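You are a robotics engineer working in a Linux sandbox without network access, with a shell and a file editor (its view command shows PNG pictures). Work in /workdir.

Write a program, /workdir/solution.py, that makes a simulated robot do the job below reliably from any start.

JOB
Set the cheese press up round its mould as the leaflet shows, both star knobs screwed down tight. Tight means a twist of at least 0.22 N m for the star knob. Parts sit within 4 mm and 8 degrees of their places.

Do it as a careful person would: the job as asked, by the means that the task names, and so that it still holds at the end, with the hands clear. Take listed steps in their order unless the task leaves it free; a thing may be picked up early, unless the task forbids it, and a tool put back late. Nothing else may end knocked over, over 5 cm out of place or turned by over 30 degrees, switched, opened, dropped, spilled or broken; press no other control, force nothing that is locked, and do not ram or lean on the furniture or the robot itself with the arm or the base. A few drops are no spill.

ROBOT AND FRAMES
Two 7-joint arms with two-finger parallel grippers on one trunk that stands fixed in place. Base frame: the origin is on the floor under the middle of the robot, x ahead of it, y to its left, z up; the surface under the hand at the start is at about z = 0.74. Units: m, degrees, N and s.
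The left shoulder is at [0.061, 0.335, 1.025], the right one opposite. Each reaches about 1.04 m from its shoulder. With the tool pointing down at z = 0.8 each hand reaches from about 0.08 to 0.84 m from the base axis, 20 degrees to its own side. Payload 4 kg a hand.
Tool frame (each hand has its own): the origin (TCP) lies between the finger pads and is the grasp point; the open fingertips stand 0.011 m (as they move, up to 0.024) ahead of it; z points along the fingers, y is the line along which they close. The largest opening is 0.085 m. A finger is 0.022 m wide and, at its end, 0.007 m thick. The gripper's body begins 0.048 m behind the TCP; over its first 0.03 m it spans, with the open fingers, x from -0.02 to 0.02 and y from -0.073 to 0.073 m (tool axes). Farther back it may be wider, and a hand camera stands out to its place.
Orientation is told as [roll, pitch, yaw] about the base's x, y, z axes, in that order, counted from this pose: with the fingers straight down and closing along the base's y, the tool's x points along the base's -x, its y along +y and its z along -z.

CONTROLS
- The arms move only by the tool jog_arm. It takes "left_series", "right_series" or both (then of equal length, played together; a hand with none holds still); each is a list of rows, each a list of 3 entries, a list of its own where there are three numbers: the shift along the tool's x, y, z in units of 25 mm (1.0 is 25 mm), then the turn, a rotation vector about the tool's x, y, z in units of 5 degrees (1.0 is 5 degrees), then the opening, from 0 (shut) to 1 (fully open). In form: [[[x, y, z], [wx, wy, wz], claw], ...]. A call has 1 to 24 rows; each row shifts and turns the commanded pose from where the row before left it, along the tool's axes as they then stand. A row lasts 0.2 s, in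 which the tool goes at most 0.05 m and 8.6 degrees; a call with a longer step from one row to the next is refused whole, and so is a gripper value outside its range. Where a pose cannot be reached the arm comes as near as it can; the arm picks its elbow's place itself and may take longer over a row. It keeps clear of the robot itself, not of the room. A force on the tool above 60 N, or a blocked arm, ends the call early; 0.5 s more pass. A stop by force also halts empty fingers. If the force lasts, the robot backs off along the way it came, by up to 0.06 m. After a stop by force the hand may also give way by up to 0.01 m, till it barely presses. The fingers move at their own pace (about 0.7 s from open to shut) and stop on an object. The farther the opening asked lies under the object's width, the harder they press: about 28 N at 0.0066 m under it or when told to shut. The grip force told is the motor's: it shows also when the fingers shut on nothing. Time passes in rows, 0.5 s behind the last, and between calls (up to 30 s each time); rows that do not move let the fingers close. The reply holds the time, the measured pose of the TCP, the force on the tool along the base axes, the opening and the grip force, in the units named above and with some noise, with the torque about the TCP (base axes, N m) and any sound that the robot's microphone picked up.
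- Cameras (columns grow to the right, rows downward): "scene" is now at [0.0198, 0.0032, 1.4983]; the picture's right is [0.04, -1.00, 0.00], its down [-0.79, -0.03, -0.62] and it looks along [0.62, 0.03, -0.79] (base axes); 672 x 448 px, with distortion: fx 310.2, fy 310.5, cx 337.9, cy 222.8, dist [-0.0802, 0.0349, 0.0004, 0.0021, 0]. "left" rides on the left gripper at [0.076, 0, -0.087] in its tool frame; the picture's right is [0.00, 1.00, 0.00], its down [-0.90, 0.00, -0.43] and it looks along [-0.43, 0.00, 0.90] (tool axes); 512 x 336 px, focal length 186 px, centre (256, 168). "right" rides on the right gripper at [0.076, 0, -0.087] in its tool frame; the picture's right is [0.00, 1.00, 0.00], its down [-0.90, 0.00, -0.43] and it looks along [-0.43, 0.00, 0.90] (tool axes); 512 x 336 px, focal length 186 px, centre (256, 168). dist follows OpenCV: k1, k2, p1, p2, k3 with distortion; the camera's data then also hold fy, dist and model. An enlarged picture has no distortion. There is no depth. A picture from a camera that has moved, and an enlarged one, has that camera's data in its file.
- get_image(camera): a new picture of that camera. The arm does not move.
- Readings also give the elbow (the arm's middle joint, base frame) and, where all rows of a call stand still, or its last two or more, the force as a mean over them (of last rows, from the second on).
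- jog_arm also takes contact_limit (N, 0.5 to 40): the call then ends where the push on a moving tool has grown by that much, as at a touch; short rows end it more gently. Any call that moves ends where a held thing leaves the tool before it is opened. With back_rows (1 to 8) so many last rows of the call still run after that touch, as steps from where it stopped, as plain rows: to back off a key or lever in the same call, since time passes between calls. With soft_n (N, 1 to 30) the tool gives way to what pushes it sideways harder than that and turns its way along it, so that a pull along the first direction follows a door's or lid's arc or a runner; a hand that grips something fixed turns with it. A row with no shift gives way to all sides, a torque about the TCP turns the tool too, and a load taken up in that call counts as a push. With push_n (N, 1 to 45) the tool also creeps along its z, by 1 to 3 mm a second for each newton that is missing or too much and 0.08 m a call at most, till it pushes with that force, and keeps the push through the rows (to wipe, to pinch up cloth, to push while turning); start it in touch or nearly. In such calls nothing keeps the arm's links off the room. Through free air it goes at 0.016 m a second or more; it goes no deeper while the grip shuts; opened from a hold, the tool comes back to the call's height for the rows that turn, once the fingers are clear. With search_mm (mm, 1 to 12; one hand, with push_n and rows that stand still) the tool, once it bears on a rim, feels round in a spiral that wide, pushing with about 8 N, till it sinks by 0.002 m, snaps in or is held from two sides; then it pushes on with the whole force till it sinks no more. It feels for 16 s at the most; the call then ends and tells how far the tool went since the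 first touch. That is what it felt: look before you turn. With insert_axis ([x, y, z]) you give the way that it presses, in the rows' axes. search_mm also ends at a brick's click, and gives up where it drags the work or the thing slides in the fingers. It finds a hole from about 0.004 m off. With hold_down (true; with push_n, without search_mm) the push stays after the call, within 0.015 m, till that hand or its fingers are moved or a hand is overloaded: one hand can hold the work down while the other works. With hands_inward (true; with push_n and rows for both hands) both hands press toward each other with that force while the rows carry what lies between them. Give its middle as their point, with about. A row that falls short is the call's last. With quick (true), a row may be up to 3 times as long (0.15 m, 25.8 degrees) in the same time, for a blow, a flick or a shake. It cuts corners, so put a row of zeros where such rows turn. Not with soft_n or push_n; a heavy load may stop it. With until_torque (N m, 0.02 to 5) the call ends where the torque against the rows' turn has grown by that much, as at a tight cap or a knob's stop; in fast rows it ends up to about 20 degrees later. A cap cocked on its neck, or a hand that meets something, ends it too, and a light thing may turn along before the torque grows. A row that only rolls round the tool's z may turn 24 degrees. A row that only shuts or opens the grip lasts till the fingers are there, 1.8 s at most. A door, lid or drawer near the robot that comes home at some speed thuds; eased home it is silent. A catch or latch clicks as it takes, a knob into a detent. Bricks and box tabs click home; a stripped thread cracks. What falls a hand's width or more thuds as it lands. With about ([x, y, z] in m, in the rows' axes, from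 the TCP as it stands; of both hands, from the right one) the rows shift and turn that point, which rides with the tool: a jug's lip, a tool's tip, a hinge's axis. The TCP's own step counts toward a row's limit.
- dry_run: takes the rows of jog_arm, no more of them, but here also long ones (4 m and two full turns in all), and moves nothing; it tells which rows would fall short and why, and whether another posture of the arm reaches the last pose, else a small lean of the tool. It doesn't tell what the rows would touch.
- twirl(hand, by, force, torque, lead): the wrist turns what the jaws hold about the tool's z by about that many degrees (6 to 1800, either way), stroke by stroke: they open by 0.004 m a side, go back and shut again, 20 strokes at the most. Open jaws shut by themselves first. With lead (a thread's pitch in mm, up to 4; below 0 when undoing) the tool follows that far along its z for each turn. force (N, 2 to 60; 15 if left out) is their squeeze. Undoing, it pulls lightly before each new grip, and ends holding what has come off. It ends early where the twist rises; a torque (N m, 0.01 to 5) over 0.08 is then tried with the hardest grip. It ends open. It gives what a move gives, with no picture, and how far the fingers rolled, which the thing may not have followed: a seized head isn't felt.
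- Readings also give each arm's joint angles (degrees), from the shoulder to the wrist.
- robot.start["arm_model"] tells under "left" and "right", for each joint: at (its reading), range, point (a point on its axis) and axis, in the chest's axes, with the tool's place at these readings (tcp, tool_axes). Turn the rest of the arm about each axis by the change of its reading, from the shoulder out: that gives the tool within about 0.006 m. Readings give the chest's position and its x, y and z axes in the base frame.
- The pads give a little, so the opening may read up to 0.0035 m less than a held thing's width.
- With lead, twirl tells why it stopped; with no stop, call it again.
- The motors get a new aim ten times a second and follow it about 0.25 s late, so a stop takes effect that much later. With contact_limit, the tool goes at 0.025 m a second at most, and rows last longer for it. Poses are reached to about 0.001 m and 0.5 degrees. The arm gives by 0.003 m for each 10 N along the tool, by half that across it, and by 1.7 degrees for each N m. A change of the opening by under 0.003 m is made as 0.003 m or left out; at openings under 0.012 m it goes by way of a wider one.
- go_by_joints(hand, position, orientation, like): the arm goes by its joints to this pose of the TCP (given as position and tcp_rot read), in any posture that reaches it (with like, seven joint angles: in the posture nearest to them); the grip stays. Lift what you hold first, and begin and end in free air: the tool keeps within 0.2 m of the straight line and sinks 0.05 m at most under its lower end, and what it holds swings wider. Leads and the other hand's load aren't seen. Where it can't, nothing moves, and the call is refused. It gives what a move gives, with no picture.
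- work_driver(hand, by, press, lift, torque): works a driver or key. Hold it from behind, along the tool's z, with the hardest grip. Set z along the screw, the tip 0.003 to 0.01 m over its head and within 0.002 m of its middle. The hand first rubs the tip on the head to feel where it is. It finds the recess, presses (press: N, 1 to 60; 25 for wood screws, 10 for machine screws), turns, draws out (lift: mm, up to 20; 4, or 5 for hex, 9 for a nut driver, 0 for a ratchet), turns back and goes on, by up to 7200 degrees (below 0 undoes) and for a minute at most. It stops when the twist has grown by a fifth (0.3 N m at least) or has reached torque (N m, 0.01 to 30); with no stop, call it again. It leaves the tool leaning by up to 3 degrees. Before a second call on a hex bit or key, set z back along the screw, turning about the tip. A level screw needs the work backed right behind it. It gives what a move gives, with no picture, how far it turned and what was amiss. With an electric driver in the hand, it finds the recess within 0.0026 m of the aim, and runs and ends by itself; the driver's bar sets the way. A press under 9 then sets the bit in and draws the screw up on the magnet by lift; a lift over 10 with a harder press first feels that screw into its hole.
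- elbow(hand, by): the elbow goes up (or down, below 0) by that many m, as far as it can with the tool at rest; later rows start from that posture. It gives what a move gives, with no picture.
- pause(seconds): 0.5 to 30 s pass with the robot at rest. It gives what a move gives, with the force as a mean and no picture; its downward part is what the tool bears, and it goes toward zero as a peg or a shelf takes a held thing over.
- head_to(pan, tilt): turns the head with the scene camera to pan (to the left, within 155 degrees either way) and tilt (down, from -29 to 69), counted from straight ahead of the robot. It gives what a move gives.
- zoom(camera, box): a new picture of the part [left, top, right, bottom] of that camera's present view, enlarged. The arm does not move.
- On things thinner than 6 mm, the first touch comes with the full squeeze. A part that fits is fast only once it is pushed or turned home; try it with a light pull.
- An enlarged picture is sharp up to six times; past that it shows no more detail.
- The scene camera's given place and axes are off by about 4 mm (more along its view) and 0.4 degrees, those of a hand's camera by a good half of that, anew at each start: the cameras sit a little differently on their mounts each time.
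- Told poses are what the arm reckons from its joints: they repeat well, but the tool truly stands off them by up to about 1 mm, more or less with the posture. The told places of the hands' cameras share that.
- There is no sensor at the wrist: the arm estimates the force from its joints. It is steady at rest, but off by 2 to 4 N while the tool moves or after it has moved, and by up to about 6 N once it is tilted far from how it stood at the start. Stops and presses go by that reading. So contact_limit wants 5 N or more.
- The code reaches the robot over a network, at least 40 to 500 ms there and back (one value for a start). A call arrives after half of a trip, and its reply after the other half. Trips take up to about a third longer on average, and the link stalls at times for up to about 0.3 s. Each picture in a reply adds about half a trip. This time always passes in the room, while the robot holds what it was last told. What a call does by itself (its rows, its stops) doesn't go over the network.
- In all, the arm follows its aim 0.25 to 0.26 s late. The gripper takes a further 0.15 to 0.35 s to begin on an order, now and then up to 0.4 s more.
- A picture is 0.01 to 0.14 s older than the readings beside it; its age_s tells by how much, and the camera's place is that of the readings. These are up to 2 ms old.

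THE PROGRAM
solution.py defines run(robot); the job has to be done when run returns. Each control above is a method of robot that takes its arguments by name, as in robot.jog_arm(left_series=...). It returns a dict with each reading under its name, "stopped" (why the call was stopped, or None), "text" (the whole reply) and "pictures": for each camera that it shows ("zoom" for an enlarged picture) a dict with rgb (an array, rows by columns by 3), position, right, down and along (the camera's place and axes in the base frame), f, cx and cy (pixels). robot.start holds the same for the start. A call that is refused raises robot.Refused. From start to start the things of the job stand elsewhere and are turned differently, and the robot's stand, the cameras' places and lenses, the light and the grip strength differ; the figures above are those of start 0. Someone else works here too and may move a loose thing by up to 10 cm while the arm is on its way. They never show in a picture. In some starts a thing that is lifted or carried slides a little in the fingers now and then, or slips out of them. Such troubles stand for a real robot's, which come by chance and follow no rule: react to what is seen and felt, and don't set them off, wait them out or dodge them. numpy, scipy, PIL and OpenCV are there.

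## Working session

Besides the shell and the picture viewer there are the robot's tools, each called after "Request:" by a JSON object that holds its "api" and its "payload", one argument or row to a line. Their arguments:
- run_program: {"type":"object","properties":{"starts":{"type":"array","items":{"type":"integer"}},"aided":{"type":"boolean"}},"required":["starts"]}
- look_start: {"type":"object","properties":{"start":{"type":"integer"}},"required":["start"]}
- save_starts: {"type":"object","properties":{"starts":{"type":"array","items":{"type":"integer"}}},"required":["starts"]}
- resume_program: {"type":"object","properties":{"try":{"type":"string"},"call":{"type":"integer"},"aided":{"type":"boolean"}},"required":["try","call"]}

Start 0 reads:
time_s: 0.0
left_position: [0.5311, 0.1146, 1.0219]
left_tcp_rot: [0.0, 0.0, 0.0]
left_contact_force: [0.0, 0.0, 0.0]
left_moment: [0.0, 0.0, 0.0]
left_opening: 0.0853
left_grasp_force: 0.1
left_joint angles: [8.3, 32.9, -29.4, 70.1, 15.6, 80.8, 143.8]
left_elbow: [0.284, 0.3029, 1.38]
right_position: [0.496, -0.3935, 0.9976]
right_tcp_rot: [0.0, -0.1, 0.1]
right_contact_force: [0.0, 0.0, 0.0]
right_moment: [0.0, 0.0, 0.0]
right_opening: 0.0853
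right_grasp_force: 0.1
right_joint angles: [37.1, 35.3, 75.9, 92.2, -34.7, 80.1, -137.3]
right_elbow: [0.2639, -0.1891, 1.3649]
chest position: [-0.0001, -0.0, 1.0247]
chest axes: [[1.0, -0.0002, 0.0], [0.0002, 1.0, 0.0], [0.0, 0.0, 1.0]]
head pan, tilt: [2.4, 52.0]
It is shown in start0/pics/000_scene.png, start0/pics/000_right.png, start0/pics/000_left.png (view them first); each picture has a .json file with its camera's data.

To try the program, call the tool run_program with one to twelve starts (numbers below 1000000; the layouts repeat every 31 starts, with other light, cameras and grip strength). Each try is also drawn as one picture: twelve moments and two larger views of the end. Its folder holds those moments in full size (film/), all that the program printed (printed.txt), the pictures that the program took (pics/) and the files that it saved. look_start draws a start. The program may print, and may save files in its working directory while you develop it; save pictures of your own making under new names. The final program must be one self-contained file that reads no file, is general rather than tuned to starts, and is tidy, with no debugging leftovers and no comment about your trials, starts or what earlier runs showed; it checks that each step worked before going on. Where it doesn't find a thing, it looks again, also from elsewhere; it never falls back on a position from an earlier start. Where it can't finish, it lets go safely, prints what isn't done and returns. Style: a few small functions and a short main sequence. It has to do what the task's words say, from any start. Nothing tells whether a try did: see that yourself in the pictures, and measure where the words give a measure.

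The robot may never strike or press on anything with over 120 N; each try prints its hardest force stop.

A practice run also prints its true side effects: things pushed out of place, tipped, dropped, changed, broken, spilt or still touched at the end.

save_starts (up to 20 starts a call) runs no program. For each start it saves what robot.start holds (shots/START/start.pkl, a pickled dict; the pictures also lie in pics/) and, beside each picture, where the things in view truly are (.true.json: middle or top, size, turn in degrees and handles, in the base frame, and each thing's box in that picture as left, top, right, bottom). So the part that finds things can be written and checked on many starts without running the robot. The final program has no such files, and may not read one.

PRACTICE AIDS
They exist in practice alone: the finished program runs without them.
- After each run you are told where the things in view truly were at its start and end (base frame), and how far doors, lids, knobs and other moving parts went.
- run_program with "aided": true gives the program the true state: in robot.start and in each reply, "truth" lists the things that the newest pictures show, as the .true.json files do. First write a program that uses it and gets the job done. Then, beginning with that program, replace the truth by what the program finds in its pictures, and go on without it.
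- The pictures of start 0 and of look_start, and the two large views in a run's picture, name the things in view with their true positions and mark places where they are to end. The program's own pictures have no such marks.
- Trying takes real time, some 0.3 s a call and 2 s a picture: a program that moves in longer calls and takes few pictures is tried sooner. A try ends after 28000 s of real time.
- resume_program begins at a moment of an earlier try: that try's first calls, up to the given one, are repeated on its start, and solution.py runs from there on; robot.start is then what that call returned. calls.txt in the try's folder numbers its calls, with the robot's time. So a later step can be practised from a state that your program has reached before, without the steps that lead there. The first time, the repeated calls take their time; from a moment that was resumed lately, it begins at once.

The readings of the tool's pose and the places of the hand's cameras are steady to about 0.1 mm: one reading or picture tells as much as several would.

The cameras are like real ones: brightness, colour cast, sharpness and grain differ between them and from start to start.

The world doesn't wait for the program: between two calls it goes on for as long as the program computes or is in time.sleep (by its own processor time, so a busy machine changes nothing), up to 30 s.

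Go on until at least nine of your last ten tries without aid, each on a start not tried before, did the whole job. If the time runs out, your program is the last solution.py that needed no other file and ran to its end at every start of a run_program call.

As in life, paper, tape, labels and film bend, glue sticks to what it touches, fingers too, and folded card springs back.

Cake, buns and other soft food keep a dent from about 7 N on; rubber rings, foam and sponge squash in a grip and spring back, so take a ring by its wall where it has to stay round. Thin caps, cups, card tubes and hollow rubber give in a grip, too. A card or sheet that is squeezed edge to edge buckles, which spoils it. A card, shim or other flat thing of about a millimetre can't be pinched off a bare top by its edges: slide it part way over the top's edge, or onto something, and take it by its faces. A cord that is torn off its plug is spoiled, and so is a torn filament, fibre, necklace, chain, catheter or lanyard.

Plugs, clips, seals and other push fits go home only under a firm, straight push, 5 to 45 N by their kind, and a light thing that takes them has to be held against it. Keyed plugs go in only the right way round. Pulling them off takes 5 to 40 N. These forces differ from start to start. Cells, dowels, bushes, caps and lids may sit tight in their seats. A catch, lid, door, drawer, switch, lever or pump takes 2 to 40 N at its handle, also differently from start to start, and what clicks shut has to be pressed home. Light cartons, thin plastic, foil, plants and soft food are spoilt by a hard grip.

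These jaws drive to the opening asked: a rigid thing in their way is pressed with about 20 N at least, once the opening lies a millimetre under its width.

```bash
cd /workdir; ls -laR . | head -50; cat start0/pics/*.json; nproc; free -g; python3 -c "import numpy, scipy, cv2, PIL, sys; print(sys.version, numpy.__version__, scipy.__version__, cv2.__version__, PIL.__version__)"
```

```text
.:
total 16
drwxr-xr-x  4 agent agent 4096 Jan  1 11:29 .
drwxr-xr-x 22 root  root  4096 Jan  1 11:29 ..
drwxr-xr-x  2 agent agent 4096 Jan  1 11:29 pics
drwxr-xr-x  3 agent agent 4096 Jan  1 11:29 start0

./pics:
total 8
drwxr-xr-x 2 agent agent 4096 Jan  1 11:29 .
drwxr-xr-x 4 agent agent 4096 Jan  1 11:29 ..

./start0:
total 12
drwxr-xr-x 3 agent agent 4096 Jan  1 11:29 .
drwxr-xr-x 4 agent agent 4096 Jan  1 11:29 ..
drwxr-xr-x 2 agent agent 4096 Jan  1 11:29 pics

./start0/pics:
total 960
drwxr-xr-x 2 agent agent   4096 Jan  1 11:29 .
drwxr-xr-x 3 agent agent   4096 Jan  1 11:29 ..
-rw-r--r-- 1 agent agent    194 Jan  1  1970 000_left.json
-rw-r--r-- 1 agent agent 304144 Jan  1  1970 000_left.png
-rw-r--r-- 1 agent agent    197 Jan  1  1970 000_right.json
-rw-r--r-- 1 agent agent 234464 Jan  1  1970 000_right.png
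-rw-r--r-- 1 agent agent    275 Jan  1  1970 000_scene.json
-rw-r--r-- 1 agent agent 413808 Jan  1  1970 000_scene.png
{"position": [0.4569, 0.1146, 1.1099], "right": [-0.0003, 1.0, -0.002], "down": [0.9033, 0.0012, 0.429], "along": [0.429, -0.0016, -0.9033], "f": 185.7, "cx": 256.0, "cy": 168.0, "age_s": 0.034}{"position": [0.4206, -0.394, 1.0834], "right": [-0.0006, 1.0, -0.0007], "down": [0.9025, 0.0008, 0.4308], "along": [0.4308, -0.0003, -0.9025], "f": 185.7, "cx": 256.0, "cy": 168.0, "age_s": 0.026}{"position": [0.0198, 0.0032, 1.4983], "right": [0.0425, -0.9991, 0.0], "down": [-0.7873, -0.0335, -0.6156], "along": [0.6151, 0.0261, -0.788], "f": 310.2, "cx": 337.9, "cy": 222.8, "fy": 310.5, "dist": [-0.0802, 0.0349, 0.0004, 0.0021, 0], "model": "radial", "age_s": 0.016}2
               total        used        free      shared  buff/cache   available
Mem:               3           0           3           0           0           3
Swap:              0           0           0
3.13.15 (main, Aug  5 2026, 12:25:43) [GCC 15.3.0] 2.3.5 1.16.1 4.12.0 12.3.0
```

View /workdir/start0/pics/000_scene.png

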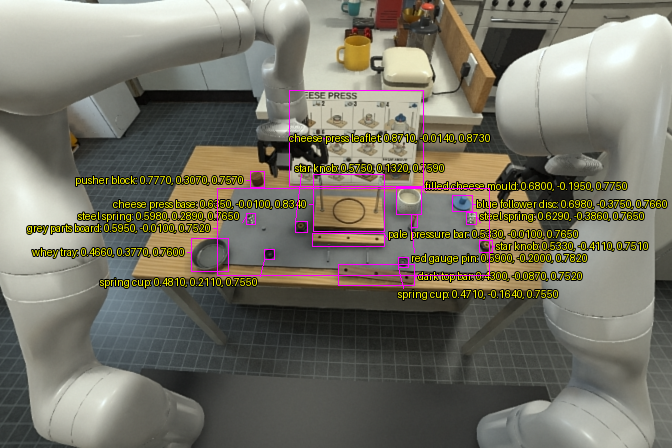

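View /workdir/start0/pics/000_right.png

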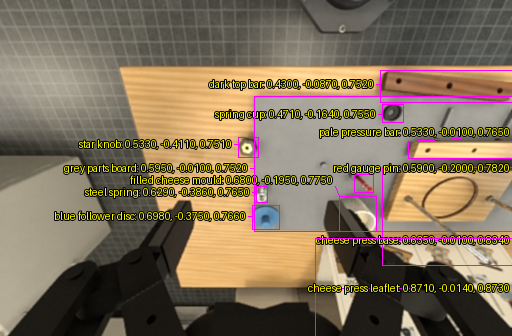

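View /workdir/start0/pics/000_left.png

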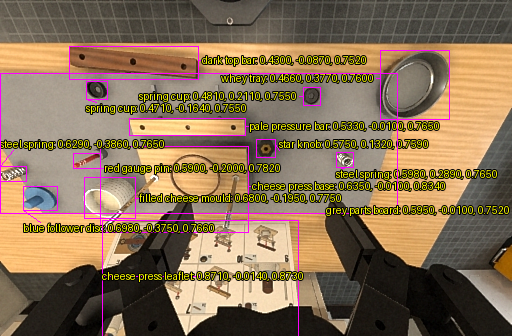

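```bash
cd /workdir; cat > solution.py <<'EOF'
import numpy as np, json, pickle
from PIL import Image
def run(robot):
    s = robot.start
    for k, v in s.items():
        if k not in ('pictures',):
            print(k, ':', v)
    print([m for m in dir(robot) if not m.startswith('_')])
    r = robot.jog_arm(left_series=[[[0,2,0],[0,0,0],1]]*6)
    print(r['text']); print(r.keys()); print(r['pictures'].keys())
    r = robot.get_image(camera='scene')
    r = robot.zoom(camera='scene', box=[280,80,440,195])
    r = robot.zoom(camera='scene', box=[285,85,360,140])
    r = robot.zoom(camera='scene', box=[355,85,430,140])
    r = robot.zoom(camera='scene', box=[285,135,360,190])
    r = robot.zoom(camera='scene', box=[355,135,430,190])
    r = robot.zoom(camera='scene', box=[180,160,350,290])
    r = robot.zoom(camera='scene', box=[340,160,510,290])
    print(r['text']); print({k:v for k,v in r['pictures']['zoom'].items() if k!='rgb'}, r['pictures']['zoom']['rgb'].shape)
EOF
```

```text
(no output)
```

Request:
{"api": "run_program", "payload": {
  "starts": [0],
  "aided": true
}}

```text
start 0: the program ran to its end; ended at 3 s after 9 calls; force stops 0; side effects: none; picture: runs/001_start0/film.png
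truly, at the start (base frame, m): cheese press base middle [0.635, -0.01, 0.834], turned -90.0 degrees; whey tray middle [0.466, 0.377, 0.76], turned -50.0 degrees; filled cheese mould middle [0.68, -0.195, 0.775], turned -90.0 degrees; blue follower disc middle [0.698, -0.375, 0.766], turned -165.0 degrees; pusher block middle [0.777, 0.307, 0.757], turned -40.0 degrees; pale pressure bar middle [0.533, -0.01, 0.765], turned -90.0 degrees; red gauge pin middle [0.59, -0.2, 0.782], turned -90.0 degrees; spring cup middle [0.481, 0.211, 0.755], turned -147.0 degrees; steel spring middle [0.598, 0.289, 0.765], turned 6.0 degrees; spring cup middle [0.471, -0.164, 0.755], turned 101.0 degrees; steel spring middle [0.629, -0.386, 0.765], turned -93.0 degrees; dark top bar middle [0.43, -0.087, 0.752], turned -95.0 degrees; star knob middle [0.575, 0.132, 0.759], turned 117.0 degrees; star knob middle [0.533, -0.411, 0.751], turned 110.0 degrees; grey parts board middle [0.595, -0.01, 0.752], turned -90.0 degrees; cheese press leaflet middle [0.871, -0.014, 0.873], turned -89.0 degrees
truly, at the end (base frame, m): cheese press base middle [0.635, -0.01, 0.834], turned -90.0 degrees; whey tray middle [0.466, 0.377, 0.76], turned -50.0 degrees; filled cheese mould middle [0.68, -0.195, 0.775], turned -90.0 degrees; blue follower disc middle [0.698, -0.375, 0.766], turned -165.0 degrees; pusher block middle [0.777, 0.307, 0.757], turned -40.0 degrees; pale pressure bar middle [0.533, -0.01, 0.765], turned -90.0 degrees; red gauge pin middle [0.59, -0.2, 0.782], turned -90.0 degrees; spring cup middle [0.481, 0.211, 0.755], turned -147.0 degrees; steel spring middle [0.598, 0.289, 0.765], turned 6.0 degrees; spring cup middle [0.471, -0.164, 0.755], turned 101.0 degrees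; steel spring middle [0.629, -0.386, 0.765], turned -93.0 degrees; dark top bar middle [0.43, -0.087, 0.752], turned -95.0 degrees; star knob middle [0.575, 0.132, 0.759], turned 117.0 degrees; star knob middle [0.533, -0.411, 0.751], turned 110.0 degrees
lse, False, False, False, False, False, False], 'tcp': [0.5312, 0.1148, -0.003], 'tool_axes': [[-1.0, -0.0007, 0.0005], [-0.0007, 1.0, -0.0008], [-0.0005, -0.0008, -1.0]]}, 'right': {'at': [37.1, 35.29, 75.92, 92.19, -34.74, 80.05, -137.33], 'range': [[-175.0, 175.0], [-126.0, 126.0], [-175.0, 175.0], [2.0, 145.0], [-175.0, 175.0], [-117.0, 117.0], [-175.0, 175.0]], 'point': [[0.06, -0.33, -0.1284], [0.0632, -0.3343, 0.0], [0.164, -0.2661, 0.1717], [0.2641, -0.1885, 0.3398], [0.4183, -0.3232, 0.3005], [0.4953, -0.3937, 0.2823], [0.4957, -0.3935, 0.1149]], 'axis': [[0.0, 0.0, 1.0], [-0.6031, 0.7976, 0.0], [-0.4609, -0.3485, -0.8162], [0.4847, 0.6715, -0.5604], [-0.7252, 0.6668, 0.1717], [0.677, 0.736, 0.0013], [-0.0016, -0.0002, 1.0]], 'slides': [False, False, False, False, False, False, False], 'tcp': [0.4959, -0.3935, -0.0272], 'tool_axes': [[-1.0, -0.0011, -0.0016], [-0.0011, 1.0, 0.0002], [0.0016, 0.0002, -1.0]]}}
['Refused', 'start']
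time_s: 2.5
left_position: [0.5316, 0.4134, 1.0214]
left_tcp_rot: [0.0, 0.0, 0.0]
left_contact_force: [-1.2, -2.1, -1.6]
left_moment: [0.23, -0.17, 0.09]
left_opening: 0.0853
left_grasp_force: 0.1
left_joint angles: [-33.1, 29.2, -37.8, 78.7, 17.7, 78.1, 175.2]
left_elbow: [0.2249, 0.4461, 1.3939]
right_position: [0.4961, -0.3933, 0.9976]
right_tcp_rot: [0.0, -0.1, 0.0]
right_contact_force: [0.2, -0.3, -1.0]
right_moment: [0.02, 0.04, 0.02]
right_opening: 0.0853
right_grasp_force: 0.1
right_joint angles: [37.1, 35.3, 75.9, 92.2, -34.7, 80.1, -137.3]
right_elbow: [0.264, -0.188, 1.3651]
left joints allow a turn about the tool's z of: [40.0, -360.0]
chest position: [-0.0001, -0.0, 1.0247]
chest axes: [[1.0, 0.0, 0.0], [0.0, 1.0, 0.0], [0.0, 0.0, 1.0]]
head pan, tilt: [2.4, 52.0]
dict_keys(['stopped', 'text', 'time_s', 'left_position', 'left_tcp_rot', 'left_contact_force', 'left_moment', 'left_opening', 'left_grasp_force', 'left_joint angles', 'left_elbow', 'right_position', 'right_tcp_rot', 'right_contact_force', 'right_moment', 'right_opening', 'right_grasp_force', 'right_joint angles', 'right_elbow', "left joints allow a turn about the tool's z of", 'chest position', 'chest axes', 'head pan, tilt', 'truth', 'pictures'])
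dict_keys([])
3.37 times; it has an f, cx and cy of its own
{'position': array([0.0198, 0.0032, 1.4983]), 'right': array([ 0.0427, -0.9991,  0.    ]), 'down': array([-0.7873, -0.0336, -0.6156]), 'along': array([ 0.6151,  0.0263, -0.788 ]), 'f': 1045.9, 'cx': 36.1, 'cy': 216.5, 'age_s': 0.042} (448, 672, 3)
```

Request:
{"api": "save_starts", "payload": {
  "starts": [0,1,2,3,4,5,6,7,8,9,10,11]
}}

```text
shots/0: start.pkl, pics/000_scene.true.json, pics/000_right.true.json, pics/000_left.true.json
shots/1: start.pkl, pics/000_scene.true.json, pics/000_right.true.json, pics/000_left.true.json
shots/2: start.pkl, pics/000_scene.true.json, pics/000_right.true.json, pics/000_left.true.json
shots/3: start.pkl, pics/000_scene.true.json, pics/000_right.true.json, pics/000_left.true.json
shots/4: start.pkl, pics/000_scene.true.json, pics/000_right.true.json, pics/000_left.true.json
shots/5: start.pkl, pics/000_scene.true.json, pics/000_right.true.json, pics/000_left.true.json
shots/6: start.pkl, pics/000_scene.true.json, pics/000_right.true.json, pics/000_left.true.json
shots/7: start.pkl, pics/000_scene.true.json, pics/000_right.true.json, pics/000_left.true.json
shots/8: start.pkl, pics/000_scene.true.json, pics/000_right.true.json, pics/000_left.true.json
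shots/9: start.pkl, pics/000_scene.true.json, pics/000_right.true.json, pics/000_left.true.json
shots/10: start.pkl, pics/000_scene.true.json, pics/000_right.true.json, pics/000_left.true.json
shots/11: start.pkl, pics/000_scene.true.json, pics/000_right.true.json, pics/000_left.true.json
```

```bash
cd /workdir; ls -R runs/001_start0 | head -60; cat runs/001_start0/printed.txt | cut -c1-6000 | head -40; cat runs/001_start0/calls.txt; cat shots/0/pics/000_scene.true.json
```

```text
runs/001_start0:
calls.txt
film
film.png
pics
printed.txt
solution.py

runs/001_start0/film:
00_0s.png
01_0s.png
02_0s.png
03_3s.png
04_3s.png
05_3s.png
06_3s.png
07_3s.png
08_3s.png
09_3s.png
10_3s.png
11_3s.png

runs/001_start0/pics:
000_left.json
000_left.png
000_right.json
000_right.png
000_scene.json
000_scene.png
002_scene.json
002_scene.png
003_zoom.json
003_zoom.png
004_zoom.json
004_zoom.png
005_zoom.json
005_zoom.png
006_zoom.json
006_zoom.png
007_zoom.json
007_zoom.png
008_zoom.json
008_zoom.png
009_zoom.json
009_zoom.png
stopped : None
text : time_s: 0.0
left_position: [0.5311, 0.1146, 1.0219]
left_tcp_rot: [0.0, 0.0, 0.0]
left_contact_force: [0.0, 0.0, 0.0]
left_moment: [0.0, 0.0, 0.0]
left_opening: 0.0853
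left_grasp_force: 0.1
left_joint angles: [8.3, 32.9, -29.4, 70.1, 15.6, 80.8, 143.8]
left_elbow: [0.284, 0.3029, 1.38]
right_position: [0.496, -0.3935, 0.9976]
right_tcp_rot: [0.0, -0.1, 0.1]
right_contact_force: [0.0, 0.0, 0.0]
right_moment: [0.0, 0.0, 0.0]
right_opening: 0.0853
right_grasp_force: 0.1
right_joint angles: [37.1, 35.3, 75.9, 92.2, -34.7, 80.1, -137.3]
right_elbow: [0.2639, -0.1891, 1.3649]
chest position: [-0.0001, -0.0, 1.0247]
chest axes: [[1.0, -0.0002, 0.0], [0.0002, 1.0, 0.0], [0.0, 0.0, 1.0]]
head pan, tilt: [2.4, 52.0]
time_s : 0.0
left_position : [0.5311, 0.1146, 1.0219]
left_tcp_rot : [0.0, 0.0, 0.0]
left_contact_force : [0.0, 0.0, 0.0]
left_moment : [0.0, 0.0, 0.0]
left_opening : 0.0853
left_grasp_force : 0.1
left_joint angles : [8.3, 32.9, -29.4, 70.1, 15.6, 80.8, 143.8]
left_elbow : [0.284, 0.3029, 1.38]
right_position : [0.496, -0.3935, 0.9976]
right_tcp_rot : [0.0, -0.1, 0.1]
right_contact_force : [0.0, 0.0, 0.0]
right_moment : [0.0, 0.0, 0.0]
right_opening : 0.0853
right_grasp_force : 0.1
right_joint angles : [37.1, 35.3, 75.9, 92.2, -34.7, 80.1, -137.3]
right_elbow : [0.2639, -0.1891, 1.3649]
chest position : [-0.0001, -0.0, 1.0247]
chest axes : [[1.0, -0.0002, 0.0], [0.0002, 1.0, 0.0], [0.0, 0.0, 1.0]]
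1 2.5 s jog_arm
2 2.6 s get_image
3 2.7 s zoom
4 2.8 s zoom
5 2.9 s zoom
6 3.0 s zoom
7 3.2 s zoom
8 3.3 s zoom
9 3.4 s zoom
{"time_s": 0.0, "things": [{"name": "cheese press base", "centre": [0.635, -0.01, 0.834], "size": [0.21, 0.124, 0.168], "yaw": -90.0, "tilt": 0, "foot_top_z": [0.75, 0.918], "box": [313, 174, 384, 231]}, {"name": "whey tray", "centre": [0.466, 0.377, 0.76], "size": [0.104, 0.104, 0.02], "yaw": -50.0, "tilt": 0, "foot_top_z": [0.75, 0.77], "box": [191, 238, 228, 271]}, {"name": "filled cheese mould", "centre": [0.68, -0.195, 0.775], "size": [0.07, 0.07, 0.05], "yaw": -90.0, "tilt": 0, "foot_top_z": [0.75, 0.8], "box": [396, 187, 421, 214]}, {"name": "blue follower disc", "centre": [0.698, -0.375, 0.766], "size": [0.062, 0.062, 0.032], "yaw": -165.0, "tilt": 0, "foot_top_z": [0.75, 0.782], "box": [452, 195, 472, 211]}, {"name": "pusher block", "centre": [0.777, 0.307, 0.757], "size": [0.04, 0.04, 0.034], "yaw": -40.0, "tilt": 0, "foot_top_z": [0.74, 0.774], "box": [250, 171, 264, 187]}, {"name": "pale pressure bar", "centre": [0.533, -0.01, 0.765], "size": [0.204, 0.028, 0.014], "yaw": -90.0, "tilt": 0, "foot_top_z": [0.758, 0.772], "box": [312, 233, 384, 246]}, {"name": "red gauge pin", "centre": [0.59, -0.2, 0.782], "size": [0.008, 0.008, 0.064], "yaw": -90.0, "tilt": 0, "foot_top_z": [0.75, 0.814], "box": [411, 214, 417, 227]}, {"name": "spring cup", "centre": [0.481, 0.211, 0.755], "size": [0.028, 0.028, 0.01], "yaw": -147.0, "tilt": 0, "foot_top_z": [0.75, 0.76], "box": [264, 249, 274, 259]}, {"name": "steel spring", "centre": [0.598, 0.289, 0.765], "size": [0.022, 0.022, 0.03], "yaw": 6.0, "tilt": 0, "foot_top_z": [0.75, 0.78], "box": [246, 213, 255, 224]}, {"name": "spring cup", "centre": [0.471, -0.164, 0.755], "size": [0.028, 0.028, 0.01], "yaw":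 101.0, "tilt": 0, "foot_top_z": [0.75, 0.76], "box": [398, 257, 408, 267]}, {"name": "steel spring", "centre": [0.629, -0.386, 0.765], "size": [0.022, 0.022, 0.03], "yaw": -93.0, "tilt": 0, "foot_top_z": [0.75, 0.78], "box": [466, 212, 476, 224]}, {"name": "dark top bar", "centre": [0.43, -0.087, 0.752], "size": [0.204, 0.028, 0.012], "yaw": -95.0, "tilt": 16, "foot_top_z": [0.74, 0.764], "box": [338, 264, 414, 285]}, {"name": "star knob", "centre": [0.575, 0.132, 0.759], "size": [0.034, 0.032, 0.019], "yaw": 117.0, "tilt": 0, "foot_top_z": [0.75, 0.769], "box": [295, 221, 307, 232]}, {"name": "star knob", "centre": [0.533, -0.411, 0.751], "size": [0.034, 0.032, 0.019], "yaw": 110.0, "tilt": 13, "foot_top_z": [0.737, 0.765], "box": [479, 240, 492, 252]}, {"name": "grey parts board", "centre": [0.595, -0.01, 0.752], "size": [0.78, 0.3, 0.024], "yaw": -90.0, "tilt": 0, "foot_top_z": [0.74, 0.764], "box": [217, 188, 489, 275]}, {"name": "cheese press leaflet", "centre": [0.871, -0.014, 0.873], "size": [0.42, 0.193, 0.265], "yaw": -89.0, "tilt": 0, "foot_top_z": [0.74, 1.005], "box": [289, 90, 423, 186]}]}
```

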